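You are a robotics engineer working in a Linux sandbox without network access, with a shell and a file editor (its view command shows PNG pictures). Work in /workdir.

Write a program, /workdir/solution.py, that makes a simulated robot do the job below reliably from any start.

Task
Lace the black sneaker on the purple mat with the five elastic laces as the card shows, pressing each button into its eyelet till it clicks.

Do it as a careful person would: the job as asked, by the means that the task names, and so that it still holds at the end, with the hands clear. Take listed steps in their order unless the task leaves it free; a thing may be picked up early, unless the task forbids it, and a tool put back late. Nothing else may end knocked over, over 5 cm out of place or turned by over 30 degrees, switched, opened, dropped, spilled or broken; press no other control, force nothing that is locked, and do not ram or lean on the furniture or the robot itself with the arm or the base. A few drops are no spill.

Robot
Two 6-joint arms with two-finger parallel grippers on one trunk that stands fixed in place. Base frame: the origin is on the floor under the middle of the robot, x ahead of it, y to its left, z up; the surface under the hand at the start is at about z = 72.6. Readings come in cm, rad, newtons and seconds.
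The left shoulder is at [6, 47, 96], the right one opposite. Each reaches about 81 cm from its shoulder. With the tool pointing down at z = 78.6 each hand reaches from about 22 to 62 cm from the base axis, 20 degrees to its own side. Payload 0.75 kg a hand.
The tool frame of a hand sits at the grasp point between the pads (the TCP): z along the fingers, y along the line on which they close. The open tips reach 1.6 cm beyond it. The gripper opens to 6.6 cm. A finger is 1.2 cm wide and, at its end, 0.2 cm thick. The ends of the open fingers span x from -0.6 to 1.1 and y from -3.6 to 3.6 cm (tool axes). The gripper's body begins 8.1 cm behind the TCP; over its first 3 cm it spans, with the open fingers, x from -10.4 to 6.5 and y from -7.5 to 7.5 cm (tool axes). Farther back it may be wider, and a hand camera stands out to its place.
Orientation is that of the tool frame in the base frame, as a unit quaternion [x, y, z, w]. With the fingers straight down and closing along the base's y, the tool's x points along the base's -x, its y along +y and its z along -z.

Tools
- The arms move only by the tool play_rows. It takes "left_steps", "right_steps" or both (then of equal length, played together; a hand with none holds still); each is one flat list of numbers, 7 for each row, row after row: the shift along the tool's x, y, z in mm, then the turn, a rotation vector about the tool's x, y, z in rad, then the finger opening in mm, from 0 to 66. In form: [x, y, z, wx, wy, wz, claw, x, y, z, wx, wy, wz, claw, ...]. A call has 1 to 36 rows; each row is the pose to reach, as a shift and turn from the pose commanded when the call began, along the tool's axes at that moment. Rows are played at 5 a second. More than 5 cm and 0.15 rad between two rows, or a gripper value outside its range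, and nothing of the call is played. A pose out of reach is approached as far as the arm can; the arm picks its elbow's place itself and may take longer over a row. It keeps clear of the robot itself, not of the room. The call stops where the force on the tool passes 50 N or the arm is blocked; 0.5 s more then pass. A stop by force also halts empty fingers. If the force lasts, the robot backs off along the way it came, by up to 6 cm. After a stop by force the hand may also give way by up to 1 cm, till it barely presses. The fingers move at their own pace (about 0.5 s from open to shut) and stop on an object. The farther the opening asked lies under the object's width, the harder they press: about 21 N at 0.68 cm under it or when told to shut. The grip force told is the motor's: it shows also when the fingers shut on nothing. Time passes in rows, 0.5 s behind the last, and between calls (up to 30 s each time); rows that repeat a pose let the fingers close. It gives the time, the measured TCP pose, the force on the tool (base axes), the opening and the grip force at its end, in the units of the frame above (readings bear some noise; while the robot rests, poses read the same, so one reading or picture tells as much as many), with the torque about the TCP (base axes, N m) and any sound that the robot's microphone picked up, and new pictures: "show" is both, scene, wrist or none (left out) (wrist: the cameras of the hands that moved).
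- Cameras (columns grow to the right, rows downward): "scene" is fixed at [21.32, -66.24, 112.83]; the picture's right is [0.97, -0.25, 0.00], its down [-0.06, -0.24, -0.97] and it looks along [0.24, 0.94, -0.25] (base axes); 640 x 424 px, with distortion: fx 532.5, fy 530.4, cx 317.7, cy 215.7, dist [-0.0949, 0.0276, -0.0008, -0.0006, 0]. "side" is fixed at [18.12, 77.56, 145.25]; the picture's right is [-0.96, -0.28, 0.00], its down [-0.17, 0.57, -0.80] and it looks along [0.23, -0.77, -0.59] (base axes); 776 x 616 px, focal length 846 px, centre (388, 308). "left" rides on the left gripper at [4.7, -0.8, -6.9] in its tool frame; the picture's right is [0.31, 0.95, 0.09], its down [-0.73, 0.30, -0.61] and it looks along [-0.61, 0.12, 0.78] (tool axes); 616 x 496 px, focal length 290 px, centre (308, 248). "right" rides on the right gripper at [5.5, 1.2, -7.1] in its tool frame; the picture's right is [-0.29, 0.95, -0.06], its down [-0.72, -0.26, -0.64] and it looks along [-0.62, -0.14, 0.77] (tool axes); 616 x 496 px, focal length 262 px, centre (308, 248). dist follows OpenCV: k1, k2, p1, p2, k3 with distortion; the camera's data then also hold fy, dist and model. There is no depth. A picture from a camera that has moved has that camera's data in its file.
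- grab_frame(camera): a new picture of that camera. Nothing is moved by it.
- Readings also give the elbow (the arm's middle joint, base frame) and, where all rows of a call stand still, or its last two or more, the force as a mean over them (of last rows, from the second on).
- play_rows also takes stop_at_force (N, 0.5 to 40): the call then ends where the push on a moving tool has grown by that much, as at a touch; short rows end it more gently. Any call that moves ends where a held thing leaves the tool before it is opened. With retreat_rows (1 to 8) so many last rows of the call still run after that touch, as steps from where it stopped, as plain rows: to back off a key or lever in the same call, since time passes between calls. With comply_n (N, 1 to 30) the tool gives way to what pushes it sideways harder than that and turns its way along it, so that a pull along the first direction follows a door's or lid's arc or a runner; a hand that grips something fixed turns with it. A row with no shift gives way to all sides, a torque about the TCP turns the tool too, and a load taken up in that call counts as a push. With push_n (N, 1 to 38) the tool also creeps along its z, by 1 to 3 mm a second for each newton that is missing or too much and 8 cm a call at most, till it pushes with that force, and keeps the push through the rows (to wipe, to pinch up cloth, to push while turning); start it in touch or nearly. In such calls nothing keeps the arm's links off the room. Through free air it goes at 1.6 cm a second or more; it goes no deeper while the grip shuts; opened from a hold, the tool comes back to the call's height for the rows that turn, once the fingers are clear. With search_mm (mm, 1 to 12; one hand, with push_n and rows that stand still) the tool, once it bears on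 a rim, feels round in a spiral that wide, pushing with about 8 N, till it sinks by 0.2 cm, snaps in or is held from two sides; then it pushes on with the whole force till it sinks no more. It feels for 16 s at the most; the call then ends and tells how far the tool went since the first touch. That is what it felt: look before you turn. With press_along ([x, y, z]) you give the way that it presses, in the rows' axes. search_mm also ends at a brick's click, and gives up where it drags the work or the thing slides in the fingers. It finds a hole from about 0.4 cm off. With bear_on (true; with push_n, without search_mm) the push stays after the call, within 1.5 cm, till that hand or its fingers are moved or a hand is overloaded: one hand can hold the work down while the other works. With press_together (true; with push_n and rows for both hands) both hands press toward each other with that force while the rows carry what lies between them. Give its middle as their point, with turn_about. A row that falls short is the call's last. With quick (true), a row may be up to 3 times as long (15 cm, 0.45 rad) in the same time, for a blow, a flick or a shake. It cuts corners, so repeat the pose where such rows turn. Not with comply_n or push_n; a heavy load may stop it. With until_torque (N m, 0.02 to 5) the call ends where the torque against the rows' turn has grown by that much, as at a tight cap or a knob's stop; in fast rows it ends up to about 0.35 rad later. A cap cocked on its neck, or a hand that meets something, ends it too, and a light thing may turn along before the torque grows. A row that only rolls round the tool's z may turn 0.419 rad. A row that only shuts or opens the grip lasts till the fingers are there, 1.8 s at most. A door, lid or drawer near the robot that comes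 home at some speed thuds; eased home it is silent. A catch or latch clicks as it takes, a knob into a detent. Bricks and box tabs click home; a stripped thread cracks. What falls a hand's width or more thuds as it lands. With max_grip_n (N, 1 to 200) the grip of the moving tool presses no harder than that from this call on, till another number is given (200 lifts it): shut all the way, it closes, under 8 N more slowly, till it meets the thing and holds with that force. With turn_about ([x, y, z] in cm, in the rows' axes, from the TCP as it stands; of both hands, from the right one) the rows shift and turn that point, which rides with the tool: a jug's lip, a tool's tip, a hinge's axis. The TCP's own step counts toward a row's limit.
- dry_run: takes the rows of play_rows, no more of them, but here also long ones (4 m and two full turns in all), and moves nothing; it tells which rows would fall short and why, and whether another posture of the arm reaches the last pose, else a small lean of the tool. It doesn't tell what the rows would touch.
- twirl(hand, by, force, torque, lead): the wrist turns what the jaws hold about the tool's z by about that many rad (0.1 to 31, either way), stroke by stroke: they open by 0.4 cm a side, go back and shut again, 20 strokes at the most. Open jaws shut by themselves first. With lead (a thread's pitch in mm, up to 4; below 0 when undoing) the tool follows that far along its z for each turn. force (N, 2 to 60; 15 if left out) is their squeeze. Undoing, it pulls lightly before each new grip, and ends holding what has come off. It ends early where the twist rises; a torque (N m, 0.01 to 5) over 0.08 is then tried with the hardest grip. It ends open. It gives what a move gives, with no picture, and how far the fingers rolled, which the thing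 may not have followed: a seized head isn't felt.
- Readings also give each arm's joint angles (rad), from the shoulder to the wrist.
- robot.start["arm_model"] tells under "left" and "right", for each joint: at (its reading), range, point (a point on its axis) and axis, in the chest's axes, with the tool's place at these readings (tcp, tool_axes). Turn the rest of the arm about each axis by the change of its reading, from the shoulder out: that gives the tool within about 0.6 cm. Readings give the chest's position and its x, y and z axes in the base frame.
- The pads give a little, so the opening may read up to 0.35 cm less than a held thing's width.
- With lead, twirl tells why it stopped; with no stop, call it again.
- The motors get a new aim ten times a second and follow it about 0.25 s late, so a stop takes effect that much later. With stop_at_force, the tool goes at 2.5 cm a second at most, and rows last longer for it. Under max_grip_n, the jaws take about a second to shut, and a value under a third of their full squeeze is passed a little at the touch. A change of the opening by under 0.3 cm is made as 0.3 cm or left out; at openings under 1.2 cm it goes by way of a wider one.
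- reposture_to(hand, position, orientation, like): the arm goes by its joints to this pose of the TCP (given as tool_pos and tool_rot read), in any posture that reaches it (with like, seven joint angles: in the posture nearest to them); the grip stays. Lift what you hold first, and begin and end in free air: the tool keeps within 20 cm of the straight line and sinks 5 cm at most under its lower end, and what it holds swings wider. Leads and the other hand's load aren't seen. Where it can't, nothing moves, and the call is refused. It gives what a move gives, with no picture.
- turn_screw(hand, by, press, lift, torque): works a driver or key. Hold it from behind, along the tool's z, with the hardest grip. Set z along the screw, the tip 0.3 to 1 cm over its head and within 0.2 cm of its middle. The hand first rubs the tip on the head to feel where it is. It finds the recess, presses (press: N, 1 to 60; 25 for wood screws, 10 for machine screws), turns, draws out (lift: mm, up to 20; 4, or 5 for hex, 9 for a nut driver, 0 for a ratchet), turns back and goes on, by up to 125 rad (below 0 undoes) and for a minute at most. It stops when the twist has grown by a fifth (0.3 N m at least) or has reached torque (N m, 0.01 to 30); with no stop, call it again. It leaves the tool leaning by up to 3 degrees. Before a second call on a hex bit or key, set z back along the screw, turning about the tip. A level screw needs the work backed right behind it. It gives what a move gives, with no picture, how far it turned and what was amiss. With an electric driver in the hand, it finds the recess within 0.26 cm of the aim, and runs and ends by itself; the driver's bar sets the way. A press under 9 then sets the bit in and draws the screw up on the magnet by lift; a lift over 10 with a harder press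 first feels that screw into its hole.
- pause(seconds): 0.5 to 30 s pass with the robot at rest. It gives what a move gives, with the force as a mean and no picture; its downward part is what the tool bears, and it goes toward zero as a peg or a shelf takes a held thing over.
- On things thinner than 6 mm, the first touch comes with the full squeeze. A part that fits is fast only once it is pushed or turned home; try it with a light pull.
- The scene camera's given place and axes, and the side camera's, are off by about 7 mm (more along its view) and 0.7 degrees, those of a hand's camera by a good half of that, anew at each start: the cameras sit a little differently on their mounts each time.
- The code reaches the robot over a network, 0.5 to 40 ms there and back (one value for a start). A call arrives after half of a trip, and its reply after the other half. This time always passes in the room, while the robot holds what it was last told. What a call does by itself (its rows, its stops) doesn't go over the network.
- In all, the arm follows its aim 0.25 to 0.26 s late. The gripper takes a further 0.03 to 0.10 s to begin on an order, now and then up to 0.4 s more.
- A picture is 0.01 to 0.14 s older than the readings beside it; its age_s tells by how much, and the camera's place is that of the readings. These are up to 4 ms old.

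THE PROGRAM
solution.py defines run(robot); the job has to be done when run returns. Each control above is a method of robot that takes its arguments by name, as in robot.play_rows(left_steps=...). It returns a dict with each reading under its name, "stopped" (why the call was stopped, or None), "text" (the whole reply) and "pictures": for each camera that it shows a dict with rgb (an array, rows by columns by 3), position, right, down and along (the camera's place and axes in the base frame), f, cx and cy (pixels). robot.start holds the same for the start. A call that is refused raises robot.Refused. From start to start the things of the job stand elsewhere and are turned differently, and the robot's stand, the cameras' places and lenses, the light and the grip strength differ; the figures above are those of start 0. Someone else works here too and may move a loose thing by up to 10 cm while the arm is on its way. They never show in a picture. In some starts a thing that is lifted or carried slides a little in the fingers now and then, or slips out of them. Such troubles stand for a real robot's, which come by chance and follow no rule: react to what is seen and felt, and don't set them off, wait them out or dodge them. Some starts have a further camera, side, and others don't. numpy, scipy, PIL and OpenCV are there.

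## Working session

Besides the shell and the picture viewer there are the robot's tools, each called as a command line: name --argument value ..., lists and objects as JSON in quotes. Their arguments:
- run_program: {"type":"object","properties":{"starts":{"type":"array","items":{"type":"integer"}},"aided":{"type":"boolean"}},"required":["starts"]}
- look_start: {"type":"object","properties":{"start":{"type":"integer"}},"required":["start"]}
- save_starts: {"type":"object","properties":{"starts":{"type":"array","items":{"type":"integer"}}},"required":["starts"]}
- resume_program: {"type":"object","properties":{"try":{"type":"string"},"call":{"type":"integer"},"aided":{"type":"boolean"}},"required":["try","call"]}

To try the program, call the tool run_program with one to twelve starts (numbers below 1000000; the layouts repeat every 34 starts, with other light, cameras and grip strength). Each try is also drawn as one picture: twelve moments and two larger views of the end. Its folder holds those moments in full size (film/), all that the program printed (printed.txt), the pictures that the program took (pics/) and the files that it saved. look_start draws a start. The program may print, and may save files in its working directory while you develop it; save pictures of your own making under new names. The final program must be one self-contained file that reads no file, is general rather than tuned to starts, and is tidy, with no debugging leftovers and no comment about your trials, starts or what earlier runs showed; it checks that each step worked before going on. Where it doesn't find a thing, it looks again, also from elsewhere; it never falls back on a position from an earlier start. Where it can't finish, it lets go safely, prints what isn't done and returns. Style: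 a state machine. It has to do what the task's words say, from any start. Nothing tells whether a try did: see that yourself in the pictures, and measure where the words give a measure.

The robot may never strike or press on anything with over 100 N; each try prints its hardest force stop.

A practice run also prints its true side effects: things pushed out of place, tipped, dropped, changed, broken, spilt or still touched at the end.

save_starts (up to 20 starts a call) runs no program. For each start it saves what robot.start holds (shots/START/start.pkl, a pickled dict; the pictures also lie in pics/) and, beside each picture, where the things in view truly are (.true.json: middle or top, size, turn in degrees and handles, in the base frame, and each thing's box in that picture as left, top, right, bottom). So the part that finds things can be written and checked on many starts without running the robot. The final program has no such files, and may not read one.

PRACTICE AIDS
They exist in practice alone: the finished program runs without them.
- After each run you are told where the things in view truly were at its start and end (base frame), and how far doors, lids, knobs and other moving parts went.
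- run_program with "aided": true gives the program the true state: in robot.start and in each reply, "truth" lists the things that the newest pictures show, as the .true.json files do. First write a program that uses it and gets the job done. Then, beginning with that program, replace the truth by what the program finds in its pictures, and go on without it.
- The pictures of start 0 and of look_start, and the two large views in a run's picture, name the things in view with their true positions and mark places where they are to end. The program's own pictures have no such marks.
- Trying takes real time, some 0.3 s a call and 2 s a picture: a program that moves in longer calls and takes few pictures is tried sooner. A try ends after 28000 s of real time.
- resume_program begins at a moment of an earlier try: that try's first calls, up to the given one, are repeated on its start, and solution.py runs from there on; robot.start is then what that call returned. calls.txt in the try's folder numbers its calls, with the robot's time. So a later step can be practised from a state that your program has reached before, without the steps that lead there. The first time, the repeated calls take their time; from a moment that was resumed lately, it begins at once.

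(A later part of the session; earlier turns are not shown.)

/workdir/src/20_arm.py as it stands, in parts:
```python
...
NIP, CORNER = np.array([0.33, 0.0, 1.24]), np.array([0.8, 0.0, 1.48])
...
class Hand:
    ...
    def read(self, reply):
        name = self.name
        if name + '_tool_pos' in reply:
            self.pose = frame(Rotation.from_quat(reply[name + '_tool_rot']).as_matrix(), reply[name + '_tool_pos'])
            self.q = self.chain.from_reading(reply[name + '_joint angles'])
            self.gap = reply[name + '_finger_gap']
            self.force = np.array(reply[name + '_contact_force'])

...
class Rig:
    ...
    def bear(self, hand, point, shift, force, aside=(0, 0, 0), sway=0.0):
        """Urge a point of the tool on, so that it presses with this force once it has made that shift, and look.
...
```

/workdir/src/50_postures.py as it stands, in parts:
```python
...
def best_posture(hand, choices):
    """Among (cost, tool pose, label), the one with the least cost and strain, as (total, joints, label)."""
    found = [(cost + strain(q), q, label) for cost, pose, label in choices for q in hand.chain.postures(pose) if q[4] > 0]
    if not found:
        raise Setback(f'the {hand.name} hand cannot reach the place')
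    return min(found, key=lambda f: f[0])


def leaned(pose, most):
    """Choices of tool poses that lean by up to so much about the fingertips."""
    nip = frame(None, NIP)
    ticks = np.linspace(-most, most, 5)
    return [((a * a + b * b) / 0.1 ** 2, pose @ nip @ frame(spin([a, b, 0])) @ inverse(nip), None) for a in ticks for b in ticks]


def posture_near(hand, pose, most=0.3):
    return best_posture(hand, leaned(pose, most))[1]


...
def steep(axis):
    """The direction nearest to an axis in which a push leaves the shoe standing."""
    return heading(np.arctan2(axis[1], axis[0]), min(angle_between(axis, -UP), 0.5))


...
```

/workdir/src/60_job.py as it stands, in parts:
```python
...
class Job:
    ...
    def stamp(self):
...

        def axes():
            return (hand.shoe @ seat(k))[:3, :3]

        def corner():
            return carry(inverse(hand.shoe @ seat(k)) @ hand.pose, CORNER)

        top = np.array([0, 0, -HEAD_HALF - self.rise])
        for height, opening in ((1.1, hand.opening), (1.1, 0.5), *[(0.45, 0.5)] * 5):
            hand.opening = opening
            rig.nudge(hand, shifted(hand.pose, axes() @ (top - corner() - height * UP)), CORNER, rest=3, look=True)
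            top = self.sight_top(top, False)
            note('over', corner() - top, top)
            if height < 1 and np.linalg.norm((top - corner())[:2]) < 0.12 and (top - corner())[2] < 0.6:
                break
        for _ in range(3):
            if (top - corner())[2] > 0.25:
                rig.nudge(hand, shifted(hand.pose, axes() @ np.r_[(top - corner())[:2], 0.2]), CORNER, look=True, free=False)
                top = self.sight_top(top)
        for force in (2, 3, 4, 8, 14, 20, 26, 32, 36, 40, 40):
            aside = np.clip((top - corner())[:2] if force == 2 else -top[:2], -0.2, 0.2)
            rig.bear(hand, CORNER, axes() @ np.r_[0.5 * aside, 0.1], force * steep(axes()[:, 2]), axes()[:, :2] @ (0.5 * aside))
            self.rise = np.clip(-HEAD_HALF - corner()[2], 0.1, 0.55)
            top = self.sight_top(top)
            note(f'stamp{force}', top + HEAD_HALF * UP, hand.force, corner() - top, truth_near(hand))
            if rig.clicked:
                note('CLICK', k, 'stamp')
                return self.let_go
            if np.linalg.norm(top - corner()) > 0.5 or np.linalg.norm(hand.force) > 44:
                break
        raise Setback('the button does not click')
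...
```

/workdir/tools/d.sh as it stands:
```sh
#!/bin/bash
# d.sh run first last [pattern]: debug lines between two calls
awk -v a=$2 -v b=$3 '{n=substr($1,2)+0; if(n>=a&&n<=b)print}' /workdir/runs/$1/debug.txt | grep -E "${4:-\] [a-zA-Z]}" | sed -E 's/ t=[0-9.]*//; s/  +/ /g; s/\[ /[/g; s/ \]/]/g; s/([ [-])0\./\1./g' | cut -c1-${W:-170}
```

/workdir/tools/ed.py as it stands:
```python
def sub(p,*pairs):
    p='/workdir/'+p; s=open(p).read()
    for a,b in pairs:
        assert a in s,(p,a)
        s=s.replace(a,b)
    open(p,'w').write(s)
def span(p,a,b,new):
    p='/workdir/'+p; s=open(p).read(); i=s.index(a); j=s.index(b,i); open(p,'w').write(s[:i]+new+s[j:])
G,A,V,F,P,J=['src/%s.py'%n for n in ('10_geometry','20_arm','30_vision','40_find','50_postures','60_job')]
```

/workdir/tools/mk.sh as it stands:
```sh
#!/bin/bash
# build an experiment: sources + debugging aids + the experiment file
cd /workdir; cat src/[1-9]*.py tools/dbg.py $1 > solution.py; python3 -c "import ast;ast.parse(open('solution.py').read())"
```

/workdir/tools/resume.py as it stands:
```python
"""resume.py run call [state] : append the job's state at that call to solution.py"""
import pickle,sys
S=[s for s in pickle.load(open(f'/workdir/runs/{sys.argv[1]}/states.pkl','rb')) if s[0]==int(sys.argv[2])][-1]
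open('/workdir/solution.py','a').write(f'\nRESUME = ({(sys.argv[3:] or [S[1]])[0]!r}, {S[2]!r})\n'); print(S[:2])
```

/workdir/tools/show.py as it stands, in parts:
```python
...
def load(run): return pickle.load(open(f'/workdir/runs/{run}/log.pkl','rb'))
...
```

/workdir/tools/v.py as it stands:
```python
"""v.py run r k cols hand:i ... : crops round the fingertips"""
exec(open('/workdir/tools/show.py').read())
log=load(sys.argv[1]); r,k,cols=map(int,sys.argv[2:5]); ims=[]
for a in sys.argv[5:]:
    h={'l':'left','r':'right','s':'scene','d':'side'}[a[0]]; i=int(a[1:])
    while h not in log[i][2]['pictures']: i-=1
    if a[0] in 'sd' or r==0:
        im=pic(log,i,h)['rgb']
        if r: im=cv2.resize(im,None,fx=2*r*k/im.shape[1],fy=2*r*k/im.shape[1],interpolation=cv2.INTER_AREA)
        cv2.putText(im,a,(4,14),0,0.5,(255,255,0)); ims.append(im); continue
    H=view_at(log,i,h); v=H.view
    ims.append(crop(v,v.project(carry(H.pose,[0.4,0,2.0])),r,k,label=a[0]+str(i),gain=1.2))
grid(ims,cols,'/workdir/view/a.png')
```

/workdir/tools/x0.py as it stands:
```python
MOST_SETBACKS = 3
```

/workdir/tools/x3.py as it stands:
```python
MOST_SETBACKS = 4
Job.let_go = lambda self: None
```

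```bash
cd /workdir && tools/d.sh 024_start41 0 40 'over|stamp|CLICK|SETB|standing' | tr '\n' ' ' | sed -E 's/\[[0-9]+\] standing/\n/g'; python3 tools/v.py 024_start41 80 2 4 l5 l8 l14 l19 l24 l28 l33 l36
```

```text
[2] STATE stamp 
 .9 [5] over [-.17 .19 -1.09] [.18 -.11 -.99] 
 .898 [6] over [.07 .06 -.98] [.19 -.13 -.98] 
 .891 [7] over [.02 .13 -.43] [.22 -.13 -.96] 
 .894 [8] over [-.09 -.04 -.46] [.22 -.11 -.95] 
 .868 
 .872 [10] stamp2 [.03 .01 -.27] [-9.6 13.1 4.2] [.24 .08 -.05] ([45.2, -3.5, 82.6], 33) 
 .875 [11] stamp3 [-.11 -.11 -.27] [-9.7 13.6 6.8] [.23 .11 -.06] ([45.3, -3.6, 82.6], 28) 
 .875 [12] stamp4 [-.07 -.11 -.28] [-.4 1.5 7.9] [.22 .11 -.05] ([45.3, -3.5, 82.6], 28) 
 .872 [13] stamp8 [-.04 -.11 -.29] [.4 1. 12.] [.2 .12 -.02] ([45.3, -3.5, 82.6], 28) 
 .868 [14] stamp14 [-.03 -.13 -.27] [-5.8 10.8 16.2] [.22 .13 -.03] ([45.3, -3.6, 82.6], 28) 
 .865 [15] stamp20 [.03 -.13 -.2] [-4. 6. 19.7] [.31 .07 -.04] ([45.2, -3.6, 82.6], 28) 
 .857 [16] stamp26 [.04 -.17 -.21] [-3.6 7.9 25.3] [.3 .08 -.03] ([45.2, -3.6, 82.6], 27) 
 .889 [17] stamp32 [-. -.21 -.17] [-4.3 11.8 31.2] [.33 .08 -.02] ([45.2, -3.7, 82.6], 25) 
 .861 [18] stamp36 [-.02 -.2 -.16] [-1.5 7.5 35.8] [.36 .06 -.03] ([45.2, -3.7, 82.6], 25) 
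 .865 [19] stamp40 [-.03 -.19 -.14] [-5.2 14.7 40.7] [.41 .08 -.04] ([45.2, -3.7, 82.6], 25) 
 .861 [20] stamp40 [.01 -.2 -.15] [-5.3 14.6 37.8] [.39 .09 -.02] ([45.3, -3.7, 82.6], 26) [20] SETBACK the button does not click [20] STATE recover [20] STATE stamp 
 .92 [21] over [-.32 .05 -1.09] [.16 .03 -.78] 
 .9 [22] over [-.13 .07 -1.12] [.14 .03 -.77] 
 .902 [23] over [-.08 .17 -.49] [.16 .02 -.75] 
 .902 [24] over [-.12 -.03 -.53] [.16 .04 -.75] 
 .918 [25] over [-.1 -.04 -.49] [.16 .04 -.75] 
 .894 
 .884 
 .881 [28] stamp2 [.05 -.16 -.21] [-9.1 15.3 4.7] [-.04 .22 -.04] ([45.3, -3.7, 82.6], 27) 
 .881 [29] stamp3 [. -.15 -.19] [-7.9 10.9 5.9] [-.02 .21 -.05] ([45.3, -3.7, 82.6], 26) 
 .881 [30] stamp4 [.01 -.16 -.21] [-.4 .4 7.7] [-.04 .22 -.03] ([45.3, -3.7, 82.6], 26) 
 .857 [31] stamp8 [-.03 -.13 -.19] [-1.1 1.5 12.1] [-. .21 -.04] ([45.3, -3.7, 82.6], 26) 
 .881 [32] stamp14 [-.07 -.08 -.19] [-4.2 9.4 17.5] [.03 .21 -.03] ([45.3, -3.7, 82.6], 27) 
 .881 [33] stamp20 [-.05 -.07 -.21] [-5.2 12. 19.7] [.01 .21 -.03] ([45.3, -3.7, 82.6], 28) 
 .878 [34] stamp26 [-.04 -.11 -.19] [-3.5 8.7 23.7] [.04 .2 -.02] ([45.3, -3.7, 82.6], 27) 
 .857 [35] stamp32 [-.06 -.13 -.17] [1.5 5.6 27.4] [.04 .23 -.02] ([45.3, -3.7, 82.6], 26) 
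 .833 [36] stamp36 [.09 .08 -.01] [2. 6. 28.3] [-.17 .37 .06] ([45.4, -3.8, 82.3], 38) [36] CLICK 4 stamp 
```

View /workdir/view/a.png

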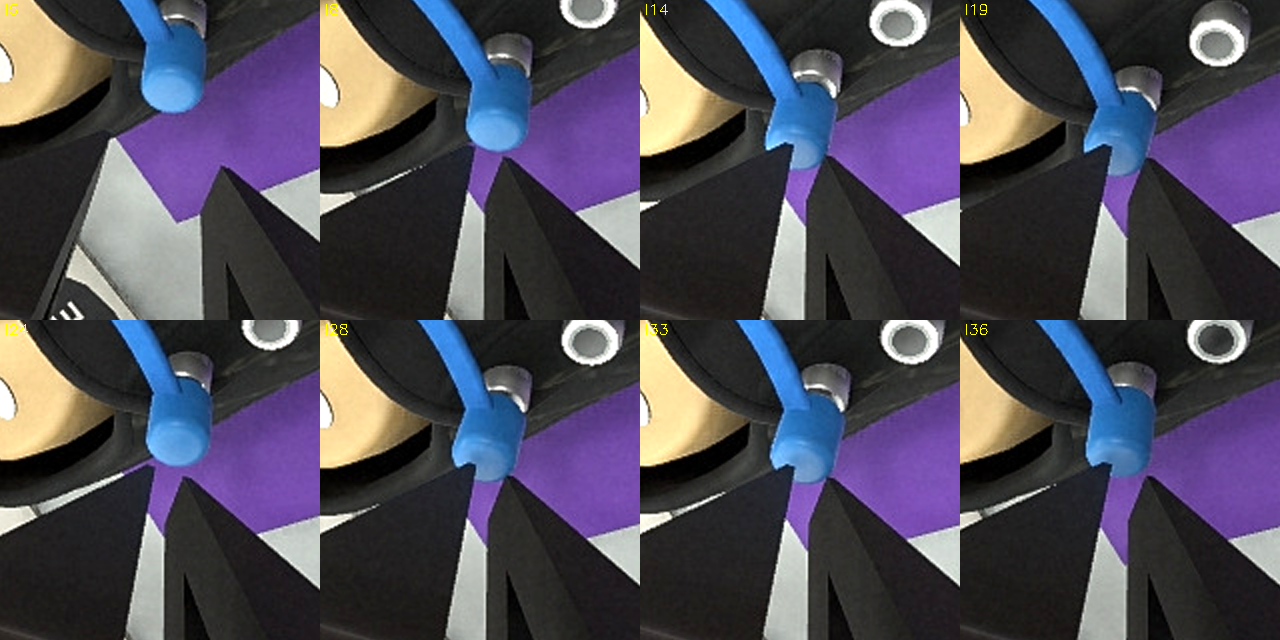

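```bash
cd /workdir && cat > /tmp/e.py <<'E'
exec(open('/workdir/tools/ed.py').read())
sub(J,("(1.1, 0.5), *[(0.45, 0.5)] * 5)","(1.1, 0.35), *[(0.45, 0.35)] * 5)"),
("""        for force in (2, 3, 4, 8, 14, 20, 26, 32, 36, 40, 40):
            aside = np.clip((top - corner())[:2] if force == 2 else -top[:2], -0.2, 0.2)
            rig.bear(hand, CORNER, axes() @ np.r_[0.5 * aside, 0.1], force * steep(axes()[:, 2]), axes()[:, :2] @ (0.5 * aside))
""","""        urge = np.zeros(2)
        for force in (2, 4, 8, 14, 20, 24, 28, 30, 32, 34, 36):
            urge = np.clip((top - corner())[:2] if force == 2 else 0.6 * urge - top[:2], -0.35, 0.35)
            rig.bear(hand, CORNER, axes() @ np.r_[0.3 * urge, 0.1], force * steep(axes()[:, 2]), axes()[:, :2] @ (0.7 * urge), 0.3 * (force > 20))
"""))
E
python3 /tmp/e.py; tools/mk.sh tools/x3.py && python3 tools/resume.py 022_start41 76
python3 - <<'E'
import pickle,numpy as np
for r in ('018_start35','018_start38','018_start41'):
    log=pickle.load(open(f'/workdir/runs/{r}/log.pkl','rb'))
    T=[x[2]['truth'] for x in log if x[2].get('truth')][-1]
    B=sorted([t for t in T if 'button' in t['name']],key=lambda t:t['centre'][2]); my=np.mean([t['centre'][1] for t in B])
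    print([t['tilt'] for t in B if t['centre'][1]>my],[t['tilt'] for t in B if t['centre'][1]<my])
print(np.degrees(np.arccos([.974,.965,.943,.886,.826,.972,.955,.919,.828,.757])).round())
E
```

```text
(76, 'stamp')
[11, 15, 21, 25, 33] [16, 16, 24, 31, 39]
[13, 16, 21, 26, 34] [14, 16, 24, 31, 39]
[12, 16, 21, 25, 33] [12, 17, 24, 32, 40]
[13. 15. 19. 28. 34. 14. 17. 23. 34. 41.]
```

resume_program --try "022_start41" --call 76 --aided true

```text
start 41: the program ran to its end; ended at 151 s after 17 calls; force stops 0; side effects: blue lace a is still touched; blue lace b is still touched; picture: runs/025_start41/film.png
truly, at the start (base frame, cm): white elastic lace middle [42.0, 13.0, 74.8]; white lace button middle [41.8, 15.1, 74.6], turned -85.0 degrees; white lace button middle [42.2, 10.9, 74.6], turned -85.0 degrees; orange elastic lace middle [35.0, 12.4, 74.8]; orange lace button middle [34.8, 14.9, 74.6], turned -85.0 degrees; orange lace button middle [35.2, 9.9, 74.6], turned -85.0 degrees; orange elastic lace middle [45.5, 13.3, 74.8]; orange lace button middle [45.3, 15.8, 74.6], turned -85.0 degrees; orange lace button middle [45.7, 10.7, 74.6], turned -85.0 degrees; blue elastic lace middle [49.0, 13.5, 74.8]; blue lace button middle [48.7, 16.3, 74.6], turned -85.0 degrees; blue lace button middle [49.2, 10.8, 74.6], turned -85.0 degrees; blue elastic lace middle [38.5, 12.7, 74.8]; blue lace button middle [38.3, 15.4, 74.6], turned -85.0 degrees; blue lace button middle [38.7, 10.0, 74.6], turned -85.0 degrees; lasted sneaker middle [42.8, -5.7, 78.1], turned 175.0 degrees
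truly, at the end (base frame, cm): white elastic lace middle [41.9, 13.1, 74.8]; white lace button middle [41.8, 15.2, 74.6], turned -86.0 degrees; white lace button middle [42.1, 11.0, 74.6], turned -86.0 degrees; orange elastic lace middle [35.0, 12.6, 74.8]; orange lace button middle [34.8, 15.1, 74.6], turned -86.0 degrees; orange lace button middle [35.2, 10.0, 74.6], turned -86.0 degrees; orange elastic lace middle [45.4, 13.4, 74.8]; orange lace button middle [45.2, 15.9, 74.6], turned -86.0 degrees; orange lace button middle [45.6, 10.8, 74.6], turned -86.0 degrees; blue elastic lace middle [48.9, 13.6, 74.8]; blue lace button middle [48.7, 16.3, 74.6], turned -86.0 degrees; blue lace button middle [49.1, 10.9, 74.6], turned -86.0 degrees; blue elastic lace middle [44.4, -5.9, 83.5]; blue lace button middle [45.3, -3.9, 82.3], turned -63.0 degrees; blue lace button middle [43.7, -7.5, 85.2], turned 33.0 degrees; lasted sneaker middle [43.2, -6.3, 78.1], turned 176.0 degrees
```

```bash
cd /workdir && tools/d.sh 025_start41 0 60 'stamp|CLICK|SETB'
```

```text
[2] STATE stamp
[12] stamp2 [.06 -.03 -.28] [-9.7 13.2 4.] [.14 -.01 -.03] ([45.2, -3.5, 82.6], 32)
[13] stamp4 [.03 -.03 -.26] [-8.2 10.9 6.5] [.15 -.03 -.03] ([45.2, -3.5, 82.6], 31)
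[14] stamp8 [-.04 -.07 -.28] [-9.9 14.3 10.7] [.18 -.01 -.02] ([45.3, -3.5, 82.6], 29)
[15] stamp14 [-.03 -.04 -.27] [-3.7 7. 16.8] [.16 -. -.02] ([45.3, -3.5, 82.6], 30)
[16] stamp20 [.15 .07 -.21] [-11. 16.9 19.4] [.19 -.07 -.03] ([45.2, -3.5, 82.5], 35)
[17] stamp24 [.18 .06 -.04] [-6.2 13.7 17.5] [.13 .07 .04] ([45.3, -3.9, 82.3], 37)
[17] CLICK 4 stamp
```

```bash
cd /workdir && cat > /tmp/e.py <<'E'
exec(open('/workdir/tools/ed.py').read())
sub(P,("""    return best_posture(hand, leaned(pose, most))[1]
""","""    \"\"\"A posture for this tool pose that leans by up to so much, or by more where it must.\"\"\"
    return best_posture(hand, leaned(pose, most) + [(cost + 20, *rest) for cost, *rest in leaned(pose, 0.5)])[1]
"""))
E
python3 /tmp/e.py; python3 tools/mock.py 3; echo "MOST_SETBACKS = 5" > tools/x0.py; tools/mk.sh tools/x0.py
```

```text
All ten buttons have clicked and are seen in their eyelets.
3 calls 209 t 441 sat [4, 8, 3, 9, 2, 6, 1, 7, 0, 5] room 2.6 2.9 stretch 1.41 cpu 35
```

run_program --starts '[68,69,71,73,74,76,78,80,81,82,83,84]' --aided true

```text
start 68: the program ran to its end; ended at 559 s after 274 calls; force stops 0; side effects: none; picture: runs/026_start68/film.png
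truly, at the start (base frame, cm): white elastic lace middle [51.5, 21.3, 74.7]; white lace button middle [51.2, 23.3, 74.5], turned -80.0 degrees; white lace button middle [51.9, 19.2, 74.5], turned -80.0 degrees; orange elastic lace middle [44.6, 20.1, 74.7]; orange lace button middle [44.2, 22.6, 74.5], turned -80.0 degrees; orange lace button middle [45.1, 17.6, 74.5], turned -80.0 degrees; orange elastic lace middle [55.0, 21.9, 74.7]; orange lace button middle [54.6, 24.4, 74.5], turned -80.0 degrees; orange lace button middle [55.4, 19.3, 74.5], turned -80.0 degrees; blue elastic lace middle [58.4, 22.4, 74.7]; blue lace button middle [58.0, 25.1, 74.5], turned -80.0 degrees; blue lace button middle [58.9, 19.8, 74.5], turned -80.0 degrees; blue elastic lace middle [48.1, 20.7, 74.7]; blue lace button middle [47.6, 23.4, 74.5], turned -80.0 degrees; blue lace button middle [48.5, 18.0, 74.5], turned -80.0 degrees; lasted sneaker middle [44.9, 2.5, 77.9], turned -178.0 degrees
truly, at the end (base frame, cm): white elastic lace middle [40.0, 1.9, 80.2]; white lace button middle [40.0, 3.9, 80.1], turned -82.0 degrees; white lace button middle [40.2, -0.2, 80.1], turned 28.0 degrees; orange elastic lace middle [42.9, 2.1, 81.0]; orange lace button middle [43.7, 4.4, 81.2], turned -74.0 degrees; orange lace button middle [42.1, -0.3, 80.6], turned 15.0 degrees; orange elastic lace middle [42.8, 1.9, 81.2]; orange lace button middle [41.8, 4.2, 80.6], turned -75.0 degrees; orange lace button middle [43.9, -0.3, 81.1], turned 1.0 degrees; blue elastic lace middle [46.6, 2.0, 82.2]; blue lace button middle [45.6, 4.6, 81.8], turned -31.0 degrees; blue lace button middle [47.7, -0.4, 82.1], turned 29.0 degrees; blue elastic lace middle [46.6, 2.2, 82.1]; blue lace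 button middle [47.6, 4.8, 82.2], turned -42.0 degrees; blue lace button middle [45.7, -0.4, 81.7], turned -19.0 degrees; yellow duster middle [39.8, -23.3, 72.7], its own corners [[54.4, -34.3, 72.7], [51.0, -8.8, 72.7], [25.3, -12.3, 72.7], [28.9, -37.7, 72.7]], 99% lying open
All ten buttons have clicked and are seen in their eyelets.

start 69: the program ran to its end; ended at 560 s after 346 calls; force stops 0; side effects: lasted sneaker is still touched; blue lace a is still touched; blue lace b is still touched; blue lace is still touched; picture: runs/026_start69/film.png
truly, at the start (base frame, cm): white elastic lace middle [51.6, 9.8, 74.2]; white lace button middle [51.9, 11.9, 74.0], turned -99.0 degrees; white lace button middle [51.3, 7.7, 74.0], turned -99.0 degrees; orange elastic lace middle [44.7, 10.9, 74.2]; orange lace button middle [45.0, 13.4, 74.0], turned -99.0 degrees; orange lace button middle [44.3, 8.3, 74.0], turned -99.0 degrees; orange elastic lace middle [55.0, 9.3, 74.2]; orange lace button middle [55.4, 11.8, 74.0], turned -99.0 degrees; orange lace button middle [54.7, 6.8, 74.0], turned -99.0 degrees; blue elastic lace middle [58.5, 8.8, 74.2]; blue lace button middle [58.9, 11.4, 74.0], turned -99.0 degrees; blue lace button middle [58.1, 6.1, 74.0], turned -99.0 degrees; blue elastic lace middle [48.1, 10.3, 74.2]; blue lace button middle [48.5, 13.0, 74.0], turned -99.0 degrees; blue lace button middle [47.7, 7.7, 74.0], turned -99.0 degrees; lasted sneaker middle [41.0, -5.9, 77.5], turned 174.0 degrees
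truly, at the end (base frame, cm): white elastic lace middle [51.5, 9.9, 74.2]; white lace button middle [51.8, 12.0, 74.0], turned -99.0 degrees; white lace button middle [51.2, 7.8, 74.0], turned -99.0 degrees; orange elastic lace middle [44.5, 10.9, 74.2]; orange lace button middle [44.9, 13.5, 74.0], turned -99.0 degrees; orange lace button middle [44.2, 8.4, 74.0], turned -99.0 degrees; orange elastic lace middle [54.9, 9.4, 74.2]; orange lace button middle [55.3, 11.9, 74.0], turned -99.0 degrees; orange lace button middle [54.5, 6.9, 74.0], turned -99.0 degrees; blue elastic lace middle [58.4, 8.9, 74.2]; blue lace button middle [58.8, 11.5, 74.0], turned -99.0 degrees; blue lace button middle [58.0, 6.2, 74.0], turned -99.0 degrees; blue elastic lace middle [46.3, -6.7, 82.6]; blue lace button middle [48.5, -3.9, 81.3], turned -71.0 degrees; blue lace button middle [43.0, -9.4, 83.8], turned 71.0 degrees; lasted sneaker middle [41.0, -6.1, 77.4], turned 174.0 degrees
press: the stud does not find its eyelet
solution.py:1029: RuntimeWarning: overflow encountered in exp
  return 0.8 / (1 + np.exp((np.linalg.norm(places - spots[:, None], axis=-1) - 0.15) / 0.04))
press: a move was stopped (stopped in row 36 (right hand): the held thing left the tool; the commanded pose is now the measured one)
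press: the stud does not find its eyelet
carry: the eyelets are not in sight
press: a move was stopped (stopped in row 14 (left hand): the arm was blocked (hand on the other arm); the commanded pose is now the measured one)
Not done: the blue lace from eyelet 4 to 8, the blue lace from eyelet 3 to 9, the orange lace from eyelet 2 to 6, the orange lace from eyelet 1 to 7, the white lace from eyelet 0 to 5

start 71: the program ran to its end; ended at 542 s after 257 calls; force stops 0; side effects: none; picture: runs/026_start71/film.png
truly, at the start (base frame, cm): white elastic lace middle [51.1, 1.4, 75.2]; white lace button middle [51.2, 3.5, 75.0], turned -92.0 degrees; white lace button middle [51.0, -0.7, 75.0], turned -92.0 degrees; orange elastic lace middle [44.1, 1.7, 75.2]; orange lace button middle [44.2, 4.2, 75.0], turned -92.0 degrees; orange lace button middle [44.0, -0.9, 75.0], turned -92.0 degrees; orange elastic lace middle [54.6, 1.3, 75.2]; orange lace button middle [54.7, 3.8, 75.0], turned -92.0 degrees; orange lace button middle [54.5, -1.3, 75.0], turned -92.0 degrees; blue elastic lace middle [58.1, 1.1, 75.1]; blue lace button middle [58.2, 3.8, 75.0], turned -92.0 degrees; blue lace button middle [58.0, -1.6, 75.0], turned -92.0 degrees; blue elastic lace middle [47.6, 1.5, 75.1]; blue lace button middle [47.7, 4.3, 75.0], turned -92.0 degrees; blue lace button middle [47.5, -1.2, 75.0], turned -92.0 degrees; lasted sneaker middle [40.4, -13.3, 78.4], turned 176.0 degrees
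truly, at the end (base frame, cm): white elastic lace middle [34.9, -13.1, 80.7]; white lace button middle [35.0, -11.1, 80.7], turned -84.0 degrees; white lace button middle [34.8, -15.1, 80.6], turned 5.0 degrees; orange elastic lace middle [37.8, -13.2, 81.5]; orange lace button middle [38.9, -10.9, 81.7], turned -83.0 degrees; orange lace button middle [36.8, -15.4, 81.1], turned -59.0 degrees; orange elastic lace middle [37.7, -13.4, 81.7]; orange lace button middle [36.9, -11.0, 81.1], turned -70.0 degrees; orange lace button middle [38.6, -15.7, 81.6], turned -21.0 degrees; blue elastic lace middle [41.5, -13.6, 82.7]; blue lace button middle [40.7, -11.0, 82.3], turned -65.0 degrees; blue lace button middle [42.4, -16.1, 82.5], turned -13.0 degrees; blue elastic lace middle [41.5, -13.4, 82.5]; blue lace button middle [42.7, -10.9, 82.7], turned -53.0 degrees; blue lace button middle [40.4, -15.9, 82.1], turned -20.0 degrees; lasted sneaker middle [40.5, -13.4, 78.4], turned 177.0 degrees
All ten buttons have clicked and are seen in their eyelets.

start 73: the program ran to its end; ended at 469 s after 276 calls; force stops 0; side effects: none; picture: runs/026_start73/film.png
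truly, at the start (base frame, cm): white elastic lace middle [33.2, 16.0, 74.3]; white lace button middle [32.9, 18.1, 74.1], turned -83.0 degrees; white lace button middle [33.4, 14.0, 74.1], turned -83.0 degrees; orange elastic lace middle [26.2, 15.2, 74.3]; orange lace button middle [25.9, 17.7, 74.1], turned -83.0 degrees; orange lace button middle [26.5, 12.7, 74.1], turned -83.0 degrees; orange elastic lace middle [36.7, 16.5, 74.3]; orange lace button middle [36.4, 19.0, 74.1], turned -83.0 degrees; orange lace button middle [37.0, 13.9, 74.1], turned -83.0 degrees; blue elastic lace middle [40.1, 16.9, 74.2]; blue lace button middle [39.8, 19.6, 74.1], turned -83.0 degrees; blue lace button middle [40.5, 14.2, 74.1], turned -83.0 degrees; blue elastic lace middle [29.7, 15.6, 74.2]; blue lace button middle [29.4, 18.3, 74.1], turned -83.0 degrees; blue lace button middle [30.0, 12.9, 74.1], turned -83.0 degrees; lasted sneaker middle [44.4, -0.4, 77.5], turned -175.0 degrees
truly, at the end (base frame, cm): white elastic lace middle [33.2, 16.2, 74.3]; white lace button middle [33.0, 18.3, 74.1], turned -84.0 degrees; white lace button middle [33.5, 14.1, 74.1], turned -84.0 degrees; orange elastic lace middle [26.3, 15.5, 74.2]; orange lace button middle [26.0, 18.0, 74.1], turned -84.0 degrees; orange lace button middle [26.6, 12.9, 74.1], turned -84.0 degrees; orange elastic lace middle [36.7, 16.6, 74.2]; orange lace button middle [36.4, 19.1, 74.1], turned -84.0 degrees; orange lace button middle [37.0, 14.1, 74.1], turned -84.0 degrees; blue elastic lace middle [45.4, -0.5, 81.8]; blue lace button middle [44.3, 2.0, 81.3], turned -77.0 degrees; blue lace button middle [46.7, -2.8, 81.6], turned 47.0 degrees; blue elastic lace middle [45.5, -0.3, 81.6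]; blue lace button middle [46.3, 2.3, 81.8], turned -41.0 degrees; blue lace button middle [44.7, -2.9, 81.2], turned -3.0 degrees; yellow duster middle [37.2, -26.2, 72.3], its own corners [[51.1, -38.0, 72.3], [49.1, -12.3, 72.3], [23.2, -14.4, 72.3], [25.4, -40.0, 72.3]], 99% lying open
pick: the fingers do not get to the button
pick: the fingers do not get to the button
locate_block: the laces are not in sight
pick: the fingers do not get to the button
pick: the block is not where it was
Not done: the orange lace from eyelet 2 to 6, the orange lace from eyelet 1 to 7, the white lace from eyelet 0 to 5

start 74: the program ran to its end; ended at 566 s after 285 calls; force stops 0; side effects: none; picture: runs/026_start74/film.png
truly, at the start (base frame, cm): white elastic lace middle [42.7, 4.6, 74.3]; white lace button middle [42.6, 6.7, 74.0], turned -88.0 degrees; white lace button middle [42.8, 2.5, 74.0], turned -88.0 degrees; orange elastic lace middle [35.7, 4.4, 74.2]; orange lace button middle [35.6, 6.9, 74.0], turned -88.0 degrees; orange lace button middle [35.8, 1.8, 74.0], turned -88.0 degrees; orange elastic lace middle [46.2, 4.7, 74.2]; orange lace button middle [46.1, 7.3, 74.0], turned -88.0 degrees; orange lace button middle [46.3, 2.2, 74.0], turned -88.0 degrees; blue elastic lace middle [49.7, 4.9, 74.2]; blue lace button middle [49.6, 7.6, 74.0], turned -88.0 degrees; blue lace button middle [49.8, 2.2, 74.0], turned -88.0 degrees; blue elastic lace middle [39.2, 4.5, 74.2]; blue lace button middle [39.1, 7.2, 74.0], turned -88.0 degrees; blue lace button middle [39.3, 1.8, 74.0], turned -88.0 degrees; lace block middle [42.7, 4.6, 73.0], turned -88.0 degrees
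truly, at the end (base frame, cm): white elastic lace middle [37.7, -11.7, 79.7]; white lace button middle [37.7, -9.6, 79.7], turned -103.0 degrees; white lace button middle [37.8, -13.7, 79.6], turned 82.0 degrees; orange elastic lace middle [40.5, -11.5, 80.6]; orange lace button middle [41.4, -9.2, 80.8], turned -96.0 degrees; orange lace button middle [39.7, -13.9, 80.2], turned -14.0 degrees; orange elastic lace middle [40.4, -11.7, 80.7]; orange lace button middle [39.5, -9.4, 80.2], turned -80.0 degrees; orange lace button middle [41.5, -14.0, 80.7], turned 0.0 degrees; blue elastic lace middle [44.2, -11.7, 81.8]; blue lace button middle [43.3, -9.1, 81.3], turned -62.0 degrees; blue lace button middle [45.3, -14.2, 81.7], turned 19.0 degrees; blue elastic lace middle [44.3, -11.5, 81.6]; blue lace button middle [45.3, -9.0, 81.7], turned -39.0 degrees; blue lace button middle [43.3, -14.1, 81.3], turned 32.0 degrees; lasted sneaker middle [43.3, -11.6, 77.5], turned -179.0 degrees
All ten buttons have clicked and are seen in their eyelets.

start 76: the program ran to its end; ended at 580 s after 297 calls; force stops 0; side effects: none; picture: runs/026_start76/film.png
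truly, at the start (base frame, cm): white elastic lace middle [35.2, 12.4, 74.9]; white lace button middle [35.0, 14.5, 74.7], turned -85.0 degrees; white lace button middle [35.4, 10.3, 74.7], turned -85.0 degrees; orange elastic lace middle [28.2, 11.8, 74.9]; orange lace button middle [28.0, 14.3, 74.7], turned -85.0 degrees; orange lace button middle [28.4, 9.3, 74.7], turned -85.0 degrees; orange elastic lace middle [38.7, 12.7, 74.9]; orange lace button middle [38.4, 15.3, 74.7], turned -85.0 degrees; orange lace button middle [38.9, 10.2, 74.7], turned -85.0 degrees; blue elastic lace middle [42.1, 13.0, 74.9]; blue lace button middle [41.9, 15.7, 74.7], turned -85.0 degrees; blue lace button middle [42.4, 10.3, 74.7], turned -85.0 degrees; blue elastic lace middle [31.7, 12.1, 74.9]; blue lace button middle [31.4, 14.8, 74.7], turned -85.0 degrees; blue lace button middle [31.9, 9.4, 74.7], turned -85.0 degrees; lace block middle [35.2, 12.4, 73.7], turned -85.0 degrees
truly, at the end (base frame, cm): white elastic lace middle [36.2, -4.1, 80.5]; white lace button middle [36.4, -2.1, 80.3], turned -82.0 degrees; white lace button middle [36.2, -6.2, 80.4], turned 21.0 degrees; orange elastic lace middle [39.1, -4.2, 81.2]; orange lace button middle [40.2, -2.0, 81.4], turned -80.0 degrees; orange lace button middle [38.1, -6.5, 80.9], turned 37.0 degrees; orange elastic lace middle [39.0, -4.4, 81.4]; orange lace button middle [38.3, -2.0, 80.9], turned -89.0 degrees; orange lace button middle [39.9, -6.8, 81.4], turned -7.0 degrees; blue elastic lace middle [42.8, -4.7, 82.5]; blue lace button middle [42.1, -2.0, 82.0], turned -63.0 degrees; blue lace button middle [43.7, -7.2, 82.4], turned 85.0 degrees; blue elastic lace middle [42.9, -4.5, 82.3]; blue lace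 button middle [44.1, -2.0, 82.5], turned -56.0 degrees; blue lace button middle [41.7, -7.0, 81.9], turned 0.0 degrees; yellow duster middle [33.9, -29.1, 72.9], its own corners [[46.5, -42.4, 73.0], [47.3, -16.6, 72.9], [21.4, -15.8, 72.9], [20.7, -41.5, 72.9]], 99% lying open
All ten buttons have clicked and are seen in their eyelets.

start 78: the program ran to its end; ended at 661 s after 336 calls; force stops 0; side effects: none; picture: runs/026_start78/film.png
truly, at the start (base frame, cm): white elastic lace middle [38.6, 10.4, 74.8]; white lace button middle [38.7, 12.5, 74.5], turned -93.0 degrees; white lace button middle [38.5, 8.3, 74.5], turned -93.0 degrees; orange elastic lace middle [31.6, 10.7, 74.7]; orange lace button middle [31.7, 13.3, 74.5], turned -93.0 degrees; orange lace button middle [31.5, 8.2, 74.5], turned -93.0 degrees; orange elastic lace middle [42.1, 10.2, 74.7]; orange lace button middle [42.2, 12.8, 74.5], turned -93.0 degrees; orange lace button middle [42.0, 7.7, 74.5], turned -93.0 degrees; blue elastic lace middle [45.6, 10.1, 74.7]; blue lace button middle [45.7, 12.8, 74.5], turned -93.0 degrees; blue lace button middle [45.5, 7.4, 74.5], turned -93.0 degrees; blue elastic lace middle [35.1, 10.6, 74.7]; blue lace button middle [35.2, 13.3, 74.5], turned -93.0 degrees; blue lace button middle [35.0, 7.9, 74.5], turned -93.0 degrees; lasted sneaker middle [41.1, -6.0, 78.0], turned 179.0 degrees
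truly, at the end (base frame, cm): white elastic lace middle [36.1, -5.4, 80.2]; white lace button middle [36.3, -3.4, 80.2], turned -88.0 degrees; white lace button middle [36.1, -7.5, 80.1], turned 22.0 degrees; orange elastic lace middle [39.0, -5.4, 81.1]; orange lace button middle [40.0, -3.1, 81.3], turned -89.0 degrees; orange lace button middle [38.1, -7.7, 80.7], turned 33.0 degrees; orange elastic lace middle [38.9, -5.6, 81.3]; orange lace button middle [38.1, -3.2, 80.7], turned -88.0 degrees; orange lace button middle [39.9, -7.9, 81.2], turned 19.0 degrees; blue elastic lace middle [42.7, -5.7, 82.3]; blue lace button middle [41.9, -3.1, 81.9], turned -67.0 degrees; blue lace button middle [43.7, -8.2, 82.2], turned 12.0 degrees; blue elastic lace middle [42.8, -5.6, 82.1]; blue lace button middle [43.9, -3.1, 82.2], turned -55.0 degrees; blue lace button middle [41.7, -8.1, 81.7], turned 110.0 degrees; yellow duster middle [35.0, -30.3, 72.8], its own corners [[47.4, -43.7, 72.8], [48.6, -18.0, 72.8], [22.7, -16.8, 72.8], [21.6, -42.4, 72.8]], 99% lying open
stamp: the button does not click
All ten buttons have clicked and are seen in their eyelets.

start 80: the program ran to its end; ended at 491 s after 240 calls; force stops 0; side effects: none; picture: runs/026_start80/film.png
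truly, at the start (base frame, cm): white elastic lace middle [33.7, 18.8, 74.9]; white lace button middle [33.0, 20.8, 74.7], turned -72.0 degrees; white lace button middle [34.3, 16.8, 74.7], turned -72.0 degrees; orange elastic lace middle [27.0, 16.6, 74.9]; orange lace button middle [26.2, 19.0, 74.7], turned -72.0 degrees; orange lace button middle [27.8, 14.2, 74.7], turned -72.0 degrees; orange elastic lace middle [37.0, 19.9, 74.9]; orange lace button middle [36.2, 22.3, 74.7], turned -72.0 degrees; orange lace button middle [37.8, 17.5, 74.7], turned -72.0 degrees; blue elastic lace middle [40.3, 21.0, 74.9]; blue lace button middle [39.5, 23.6, 74.7], turned -72.0 degrees; blue lace button middle [41.2, 18.4, 74.7], turned -72.0 degrees; blue elastic lace middle [30.3, 17.7, 74.9]; blue lace button middle [29.5, 20.3, 74.7], turned -72.0 degrees; blue lace button middle [31.2, 15.1, 74.7], turned -72.0 degrees; lasted sneaker middle [39.8, 3.4, 78.2], turned -164.0 degrees
truly, at the end (base frame, cm): white elastic lace middle [33.8, 18.9, 74.9]; white lace button middle [33.1, 20.9, 74.7], turned -71.0 degrees; white lace button middle [34.4, 16.9, 74.7], turned -71.0 degrees; orange elastic lace middle [27.1, 16.8, 74.9]; orange lace button middle [26.3, 19.2, 74.7], turned -57.0 degrees; orange lace button middle [27.9, 14.4, 74.7], turned -71.0 degrees; orange elastic lace middle [37.1, 20.0, 74.9]; orange lace button middle [36.3, 22.4, 74.7], turned -71.0 degrees; orange lace button middle [37.9, 17.6, 74.7], turned -72.0 degrees; blue elastic lace middle [40.8, 3.5, 82.4]; blue lace button middle [39.3, 5.7, 81.9], turned -57.0 degrees; blue lace button middle [42.4, 1.3, 82.4], turned 60.0 degrees; blue elastic lace middle [40.8, 3.7, 82.3]; blue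 lace button middle [41.1, 6.4, 82.4], turned -27.0 degrees; blue lace button middle [40.5, 1.0, 81.9], turned -22.0 degrees; lace block middle [33.8, 18.9, 73.6], turned -72.0 degrees
pick: the fingers do not get to the button
pick: the fingers do not get to the button
pick: the fingers do not get to the button
locate_block: the laces are not in sight
pick: the button is not where it was
Not done: the orange lace from eyelet 2 to 6, the orange lace from eyelet 1 to 7, the white lace from eyelet 0 to 5

start 81: the program ran to its end; ended at 621 s after 327 calls; force stops 0; side effects: none; picture: runs/026_start81/film.png
truly, at the start (base frame, cm): white elastic lace middle [44.3, 7.8, 74.5]; white lace button middle [44.5, 9.9, 74.2], turned -94.0 degrees; white lace button middle [44.2, 5.7, 74.2], turned -94.0 degrees; orange elastic lace middle [37.3, 8.3, 74.4]; orange lace button middle [37.5, 10.8, 74.2], turned -94.0 degrees; orange lace button middle [37.2, 5.7, 74.2], turned -94.0 degrees; orange elastic lace middle [47.8, 7.6, 74.4]; orange lace button middle [48.0, 10.1, 74.2], turned -94.0 degrees; orange lace button middle [47.6, 5.0, 74.2], turned -94.0 degrees; blue elastic lace middle [51.3, 7.3, 74.4]; blue lace button middle [51.5, 10.0, 74.2], turned -94.0 degrees; blue lace button middle [51.1, 4.6, 74.2], turned -94.0 degrees; blue elastic lace middle [40.8, 8.0, 74.4]; blue lace button middle [41.0, 10.7, 74.2], turned -94.0 degrees; blue lace button middle [40.6, 5.3, 74.2], turned -94.0 degrees; lasted sneaker middle [45.7, -11.3, 77.7], turned 174.0 degrees
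truly, at the end (base frame, cm): white elastic lace middle [40.4, -11.1, 80.0]; white lace button middle [40.7, -9.1, 79.9], turned -103.0 degrees; white lace button middle [40.2, -13.2, 79.8], turned 24.0 degrees; orange elastic lace middle [43.3, -11.4, 80.8]; orange lace button middle [44.5, -9.3, 81.0], turned -95.0 degrees; orange lace button middle [42.1, -13.6, 80.4], turned 38.0 degrees; orange elastic lace middle [43.2, -11.6, 81.0]; orange lace button middle [42.6, -9.1, 80.4], turned -98.0 degrees; orange lace button middle [43.8, -14.0, 81.0], turned 29.0 degrees; blue elastic lace middle [46.9, -12.1, 82.0]; blue lace button middle [46.4, -9.5, 81.6], turned -71.0 degrees; blue lace button middle [47.6, -14.7, 81.9], turned 65.0 degrees; blue elastic lace middle [47.0, -12.0, 81.9]; blue lace button middle [48.4, -9.6, 81.9], turned -74.0 degrees; blue lace button middle [45.6, -14.4, 81.5], turned 108.0 degrees; yellow duster middle [33.3, -33.6, 72.5], its own corners [[45.0, -47.7, 72.5], [47.5, -22.1, 72.5], [21.7, -19.6, 72.5], [19.4, -45.1, 72.5]], 99% lying open
stamp: the button does not click
All ten buttons have clicked and are seen in their eyelets.

start 82: the program ran to its end; ended at 579 s after 299 calls; force stops 0; side effects: none; picture: runs/026_start82/film.png
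truly, at the start (base frame, cm): white elastic lace middle [38.7, 15.8, 75.8]; white lace button middle [38.1, 17.9, 75.6], turned -75.0 degrees; white lace button middle [39.2, 13.8, 75.6], turned -75.0 degrees; orange elastic lace middle [31.9, 14.0, 75.8]; orange lace button middle [31.2, 16.5, 75.6], turned -75.0 degrees; orange lace button middle [32.5, 11.6, 75.6], turned -75.0 degrees; orange elastic lace middle [42.0, 16.7, 75.8]; orange lace button middle [41.4, 19.2, 75.6], turned -75.0 degrees; orange lace button middle [42.7, 14.3, 75.6], turned -75.0 degrees; blue elastic lace middle [45.4, 17.6, 75.8]; blue lace button middle [44.7, 20.2, 75.6], turned -75.0 degrees; blue lace button middle [46.1, 15.0, 75.6], turned -75.0 degrees; blue elastic lace middle [35.3, 14.9, 75.8]; blue lace button middle [34.6, 17.6, 75.6], turned -75.0 degrees; blue lace button middle [36.0, 12.3, 75.6], turned -75.0 degrees; lasted sneaker middle [46.6, 0.1, 79.1], turned -170.0 degrees
truly, at the end (base frame, cm): white elastic lace middle [41.4, -1.0, 81.2]; white lace button middle [41.1, 1.0, 81.2], turned -69.0 degrees; white lace button middle [41.8, -3.0, 81.2], turned 17.0 degrees; orange elastic lace middle [44.2, -0.4, 82.1]; orange lace button middle [44.7, 2.0, 82.3], turned -66.0 degrees; orange lace button middle [43.7, -2.9, 81.7], turned 23.0 degrees; orange elastic lace middle [44.1, -0.6, 82.3]; orange lace button middle [42.8, 1.5, 81.7], turned -66.0 degrees; orange lace button middle [45.5, -2.7, 82.3], turned 38.0 degrees; blue elastic lace middle [47.9, 0.0, 83.3]; blue lace button middle [46.5, 2.4, 82.9], turned -56.0 degrees; blue lace button middle [49.3, -2.3, 83.2], turned -11.0 degrees; blue elastic lace middle [47.9, 0.2, 83.2]; blue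 lace button middle [48.5, 2.9, 83.3], turned -34.0 degrees; blue lace button middle [47.4, -2.5, 82.8], turned 5.0 degrees; yellow duster middle [41.3, -25.7, 73.8], its own corners [[55.8, -36.7, 73.8], [52.5, -11.2, 73.8], [26.8, -14.6, 73.8], [30.3, -40.0, 73.8]], 99% lying open
All ten buttons have clicked; those in eyelets [8] could not be made out.

start 83: the program ran to its end; ended at 621 s after 305 calls; force stops 0; side effects: none; picture: runs/026_start83/film.png
truly, at the start (base frame, cm): white elastic lace middle [42.4, 8.6, 74.7]; white lace button middle [42.9, 10.6, 74.5], turned -105.0 degrees; white lace button middle [41.9, 6.5, 74.5], turned -105.0 degrees; orange elastic lace middle [35.6, 10.4, 74.7]; orange lace button middle [36.3, 12.8, 74.5], turned -105.0 degrees; orange lace button middle [35.0, 7.9, 74.5], turned -105.0 degrees; orange elastic lace middle [45.8, 7.7, 74.7]; orange lace button middle [46.4, 10.2, 74.5], turned -105.0 degrees; orange lace button middle [45.1, 5.2, 74.5], turned -105.0 degrees; blue elastic lace middle [49.2, 6.8, 74.7]; blue lace button middle [49.9, 9.4, 74.5], turned -105.0 degrees; blue lace button middle [48.5, 4.2, 74.5], turned -105.0 degrees; blue elastic lace middle [39.0, 9.5, 74.7]; blue lace button middle [39.7, 12.1, 74.5], turned -105.0 degrees; blue lace button middle [38.3, 6.8, 74.5], turned -105.0 degrees; lasted sneaker middle [43.2, -8.2, 77.9], turned 170.0 degrees
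truly, at the end (base frame, cm): white elastic lace middle [38.0, -7.7, 80.2]; white lace button middle [38.3, -5.7, 80.1], turned -96.0 degrees; white lace button middle [37.7, -9.7, 80.1], turned 4.0 degrees; orange elastic lace middle [40.8, -8.0, 81.0]; orange lace button middle [42.1, -5.9, 81.2], turned -105.0 degrees; orange lace button middle [39.6, -10.2, 80.6], turned 79.0 degrees; orange elastic lace middle [40.7, -8.2, 81.2]; orange lace button middle [40.2, -5.7, 80.6], turned -87.0 degrees; orange lace button middle [41.3, -10.7, 81.2], turned 11.0 degrees; blue elastic lace middle [44.4, -8.9, 82.2]; blue lace button middle [44.0, -6.2, 81.8], turned -77.0 degrees; blue lace button middle [45.1, -11.5, 82.1], turned 57.0 degrees; blue elastic lace middle [44.5, -8.7, 82.1]; blue lace button middle [46.0, -6.4, 82.2], turned -79.0 degrees; blue lace button middle [43.1, -11.1, 81.7], turned 24.0 degrees; yellow duster middle [35.3, -30.7, 72.7], its own corners [[45.5, -45.9, 72.7], [50.5, -20.7, 72.7], [25.1, -15.6, 72.7], [20.2, -40.8, 72.7]], 99% lying open
All ten buttons have clicked and are seen in their eyelets.

start 84: the program ran to its end; ended at 645 s after 335 calls; force stops 0; side effects: none; picture: runs/026_start84/film.png
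truly, at the start (base frame, cm): white elastic lace middle [38.3, 6.4, 74.9]; white lace button middle [38.2, 8.5, 74.7], turned -88.0 degrees; white lace button middle [38.3, 4.3, 74.7], turned -88.0 degrees; orange elastic lace middle [31.3, 6.2, 74.9]; orange lace button middle [31.2, 8.7, 74.7], turned -88.0 degrees; orange lace button middle [31.4, 3.6, 74.7], turned -88.0 degrees; orange elastic lace middle [41.8, 6.6, 74.9]; orange lace button middle [41.7, 9.1, 74.7], turned -88.0 degrees; orange lace button middle [41.9, 4.0, 74.7], turned -88.0 degrees; blue elastic lace middle [45.3, 6.7, 74.8]; blue lace button middle [45.2, 9.4, 74.7], turned -88.0 degrees; blue lace button middle [45.4, 4.0, 74.7], turned -88.0 degrees; blue elastic lace middle [34.8, 6.3, 74.8]; blue lace button middle [34.7, 9.0, 74.7], turned -88.0 degrees; blue lace button middle [34.9, 3.6, 74.7], turned -88.0 degrees; lasted sneaker middle [44.0, -9.2, 78.1], turned -178.0 degrees
truly, at the end (base frame, cm): white elastic lace middle [38.5, -9.4, 80.3]; white lace button middle [38.5, -7.3, 80.2], turned -101.0 degrees; white lace button middle [38.6, -11.4, 80.2], turned 1.0 degrees; orange elastic lace middle [41.3, -9.2, 81.3]; orange lace button middle [42.2, -6.9, 81.4], turned -72.0 degrees; orange lace button middle [40.5, -11.6, 80.9], turned 3.0 degrees; orange elastic lace middle [41.2, -9.4, 81.4]; orange lace button middle [40.3, -7.1, 80.9], turned -72.0 degrees; orange lace button middle [42.3, -11.7, 81.4], turned -10.0 degrees; blue elastic lace middle [45.0, -9.3, 82.4]; blue lace button middle [44.1, -6.8, 81.9], turned -58.0 degrees; blue lace button middle [46.2, -11.8, 82.3], turned 21.0 degrees; blue elastic lace middle [45.1, -9.1, 82.3]; blue lace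 button middle [46.0, -6.6, 82.4], turned -52.0 degrees; blue lace button middle [44.2, -11.7, 81.9], turned 52.0 degrees; yellow duster middle [40.6, -32.6, 72.9], its own corners [[54.1, -44.9, 72.9], [53.1, -19.2, 72.9], [27.2, -20.3, 72.9], [28.4, -45.9, 72.9]], 99% lying open
All ten buttons have clicked and are seen in their eyelets.
```

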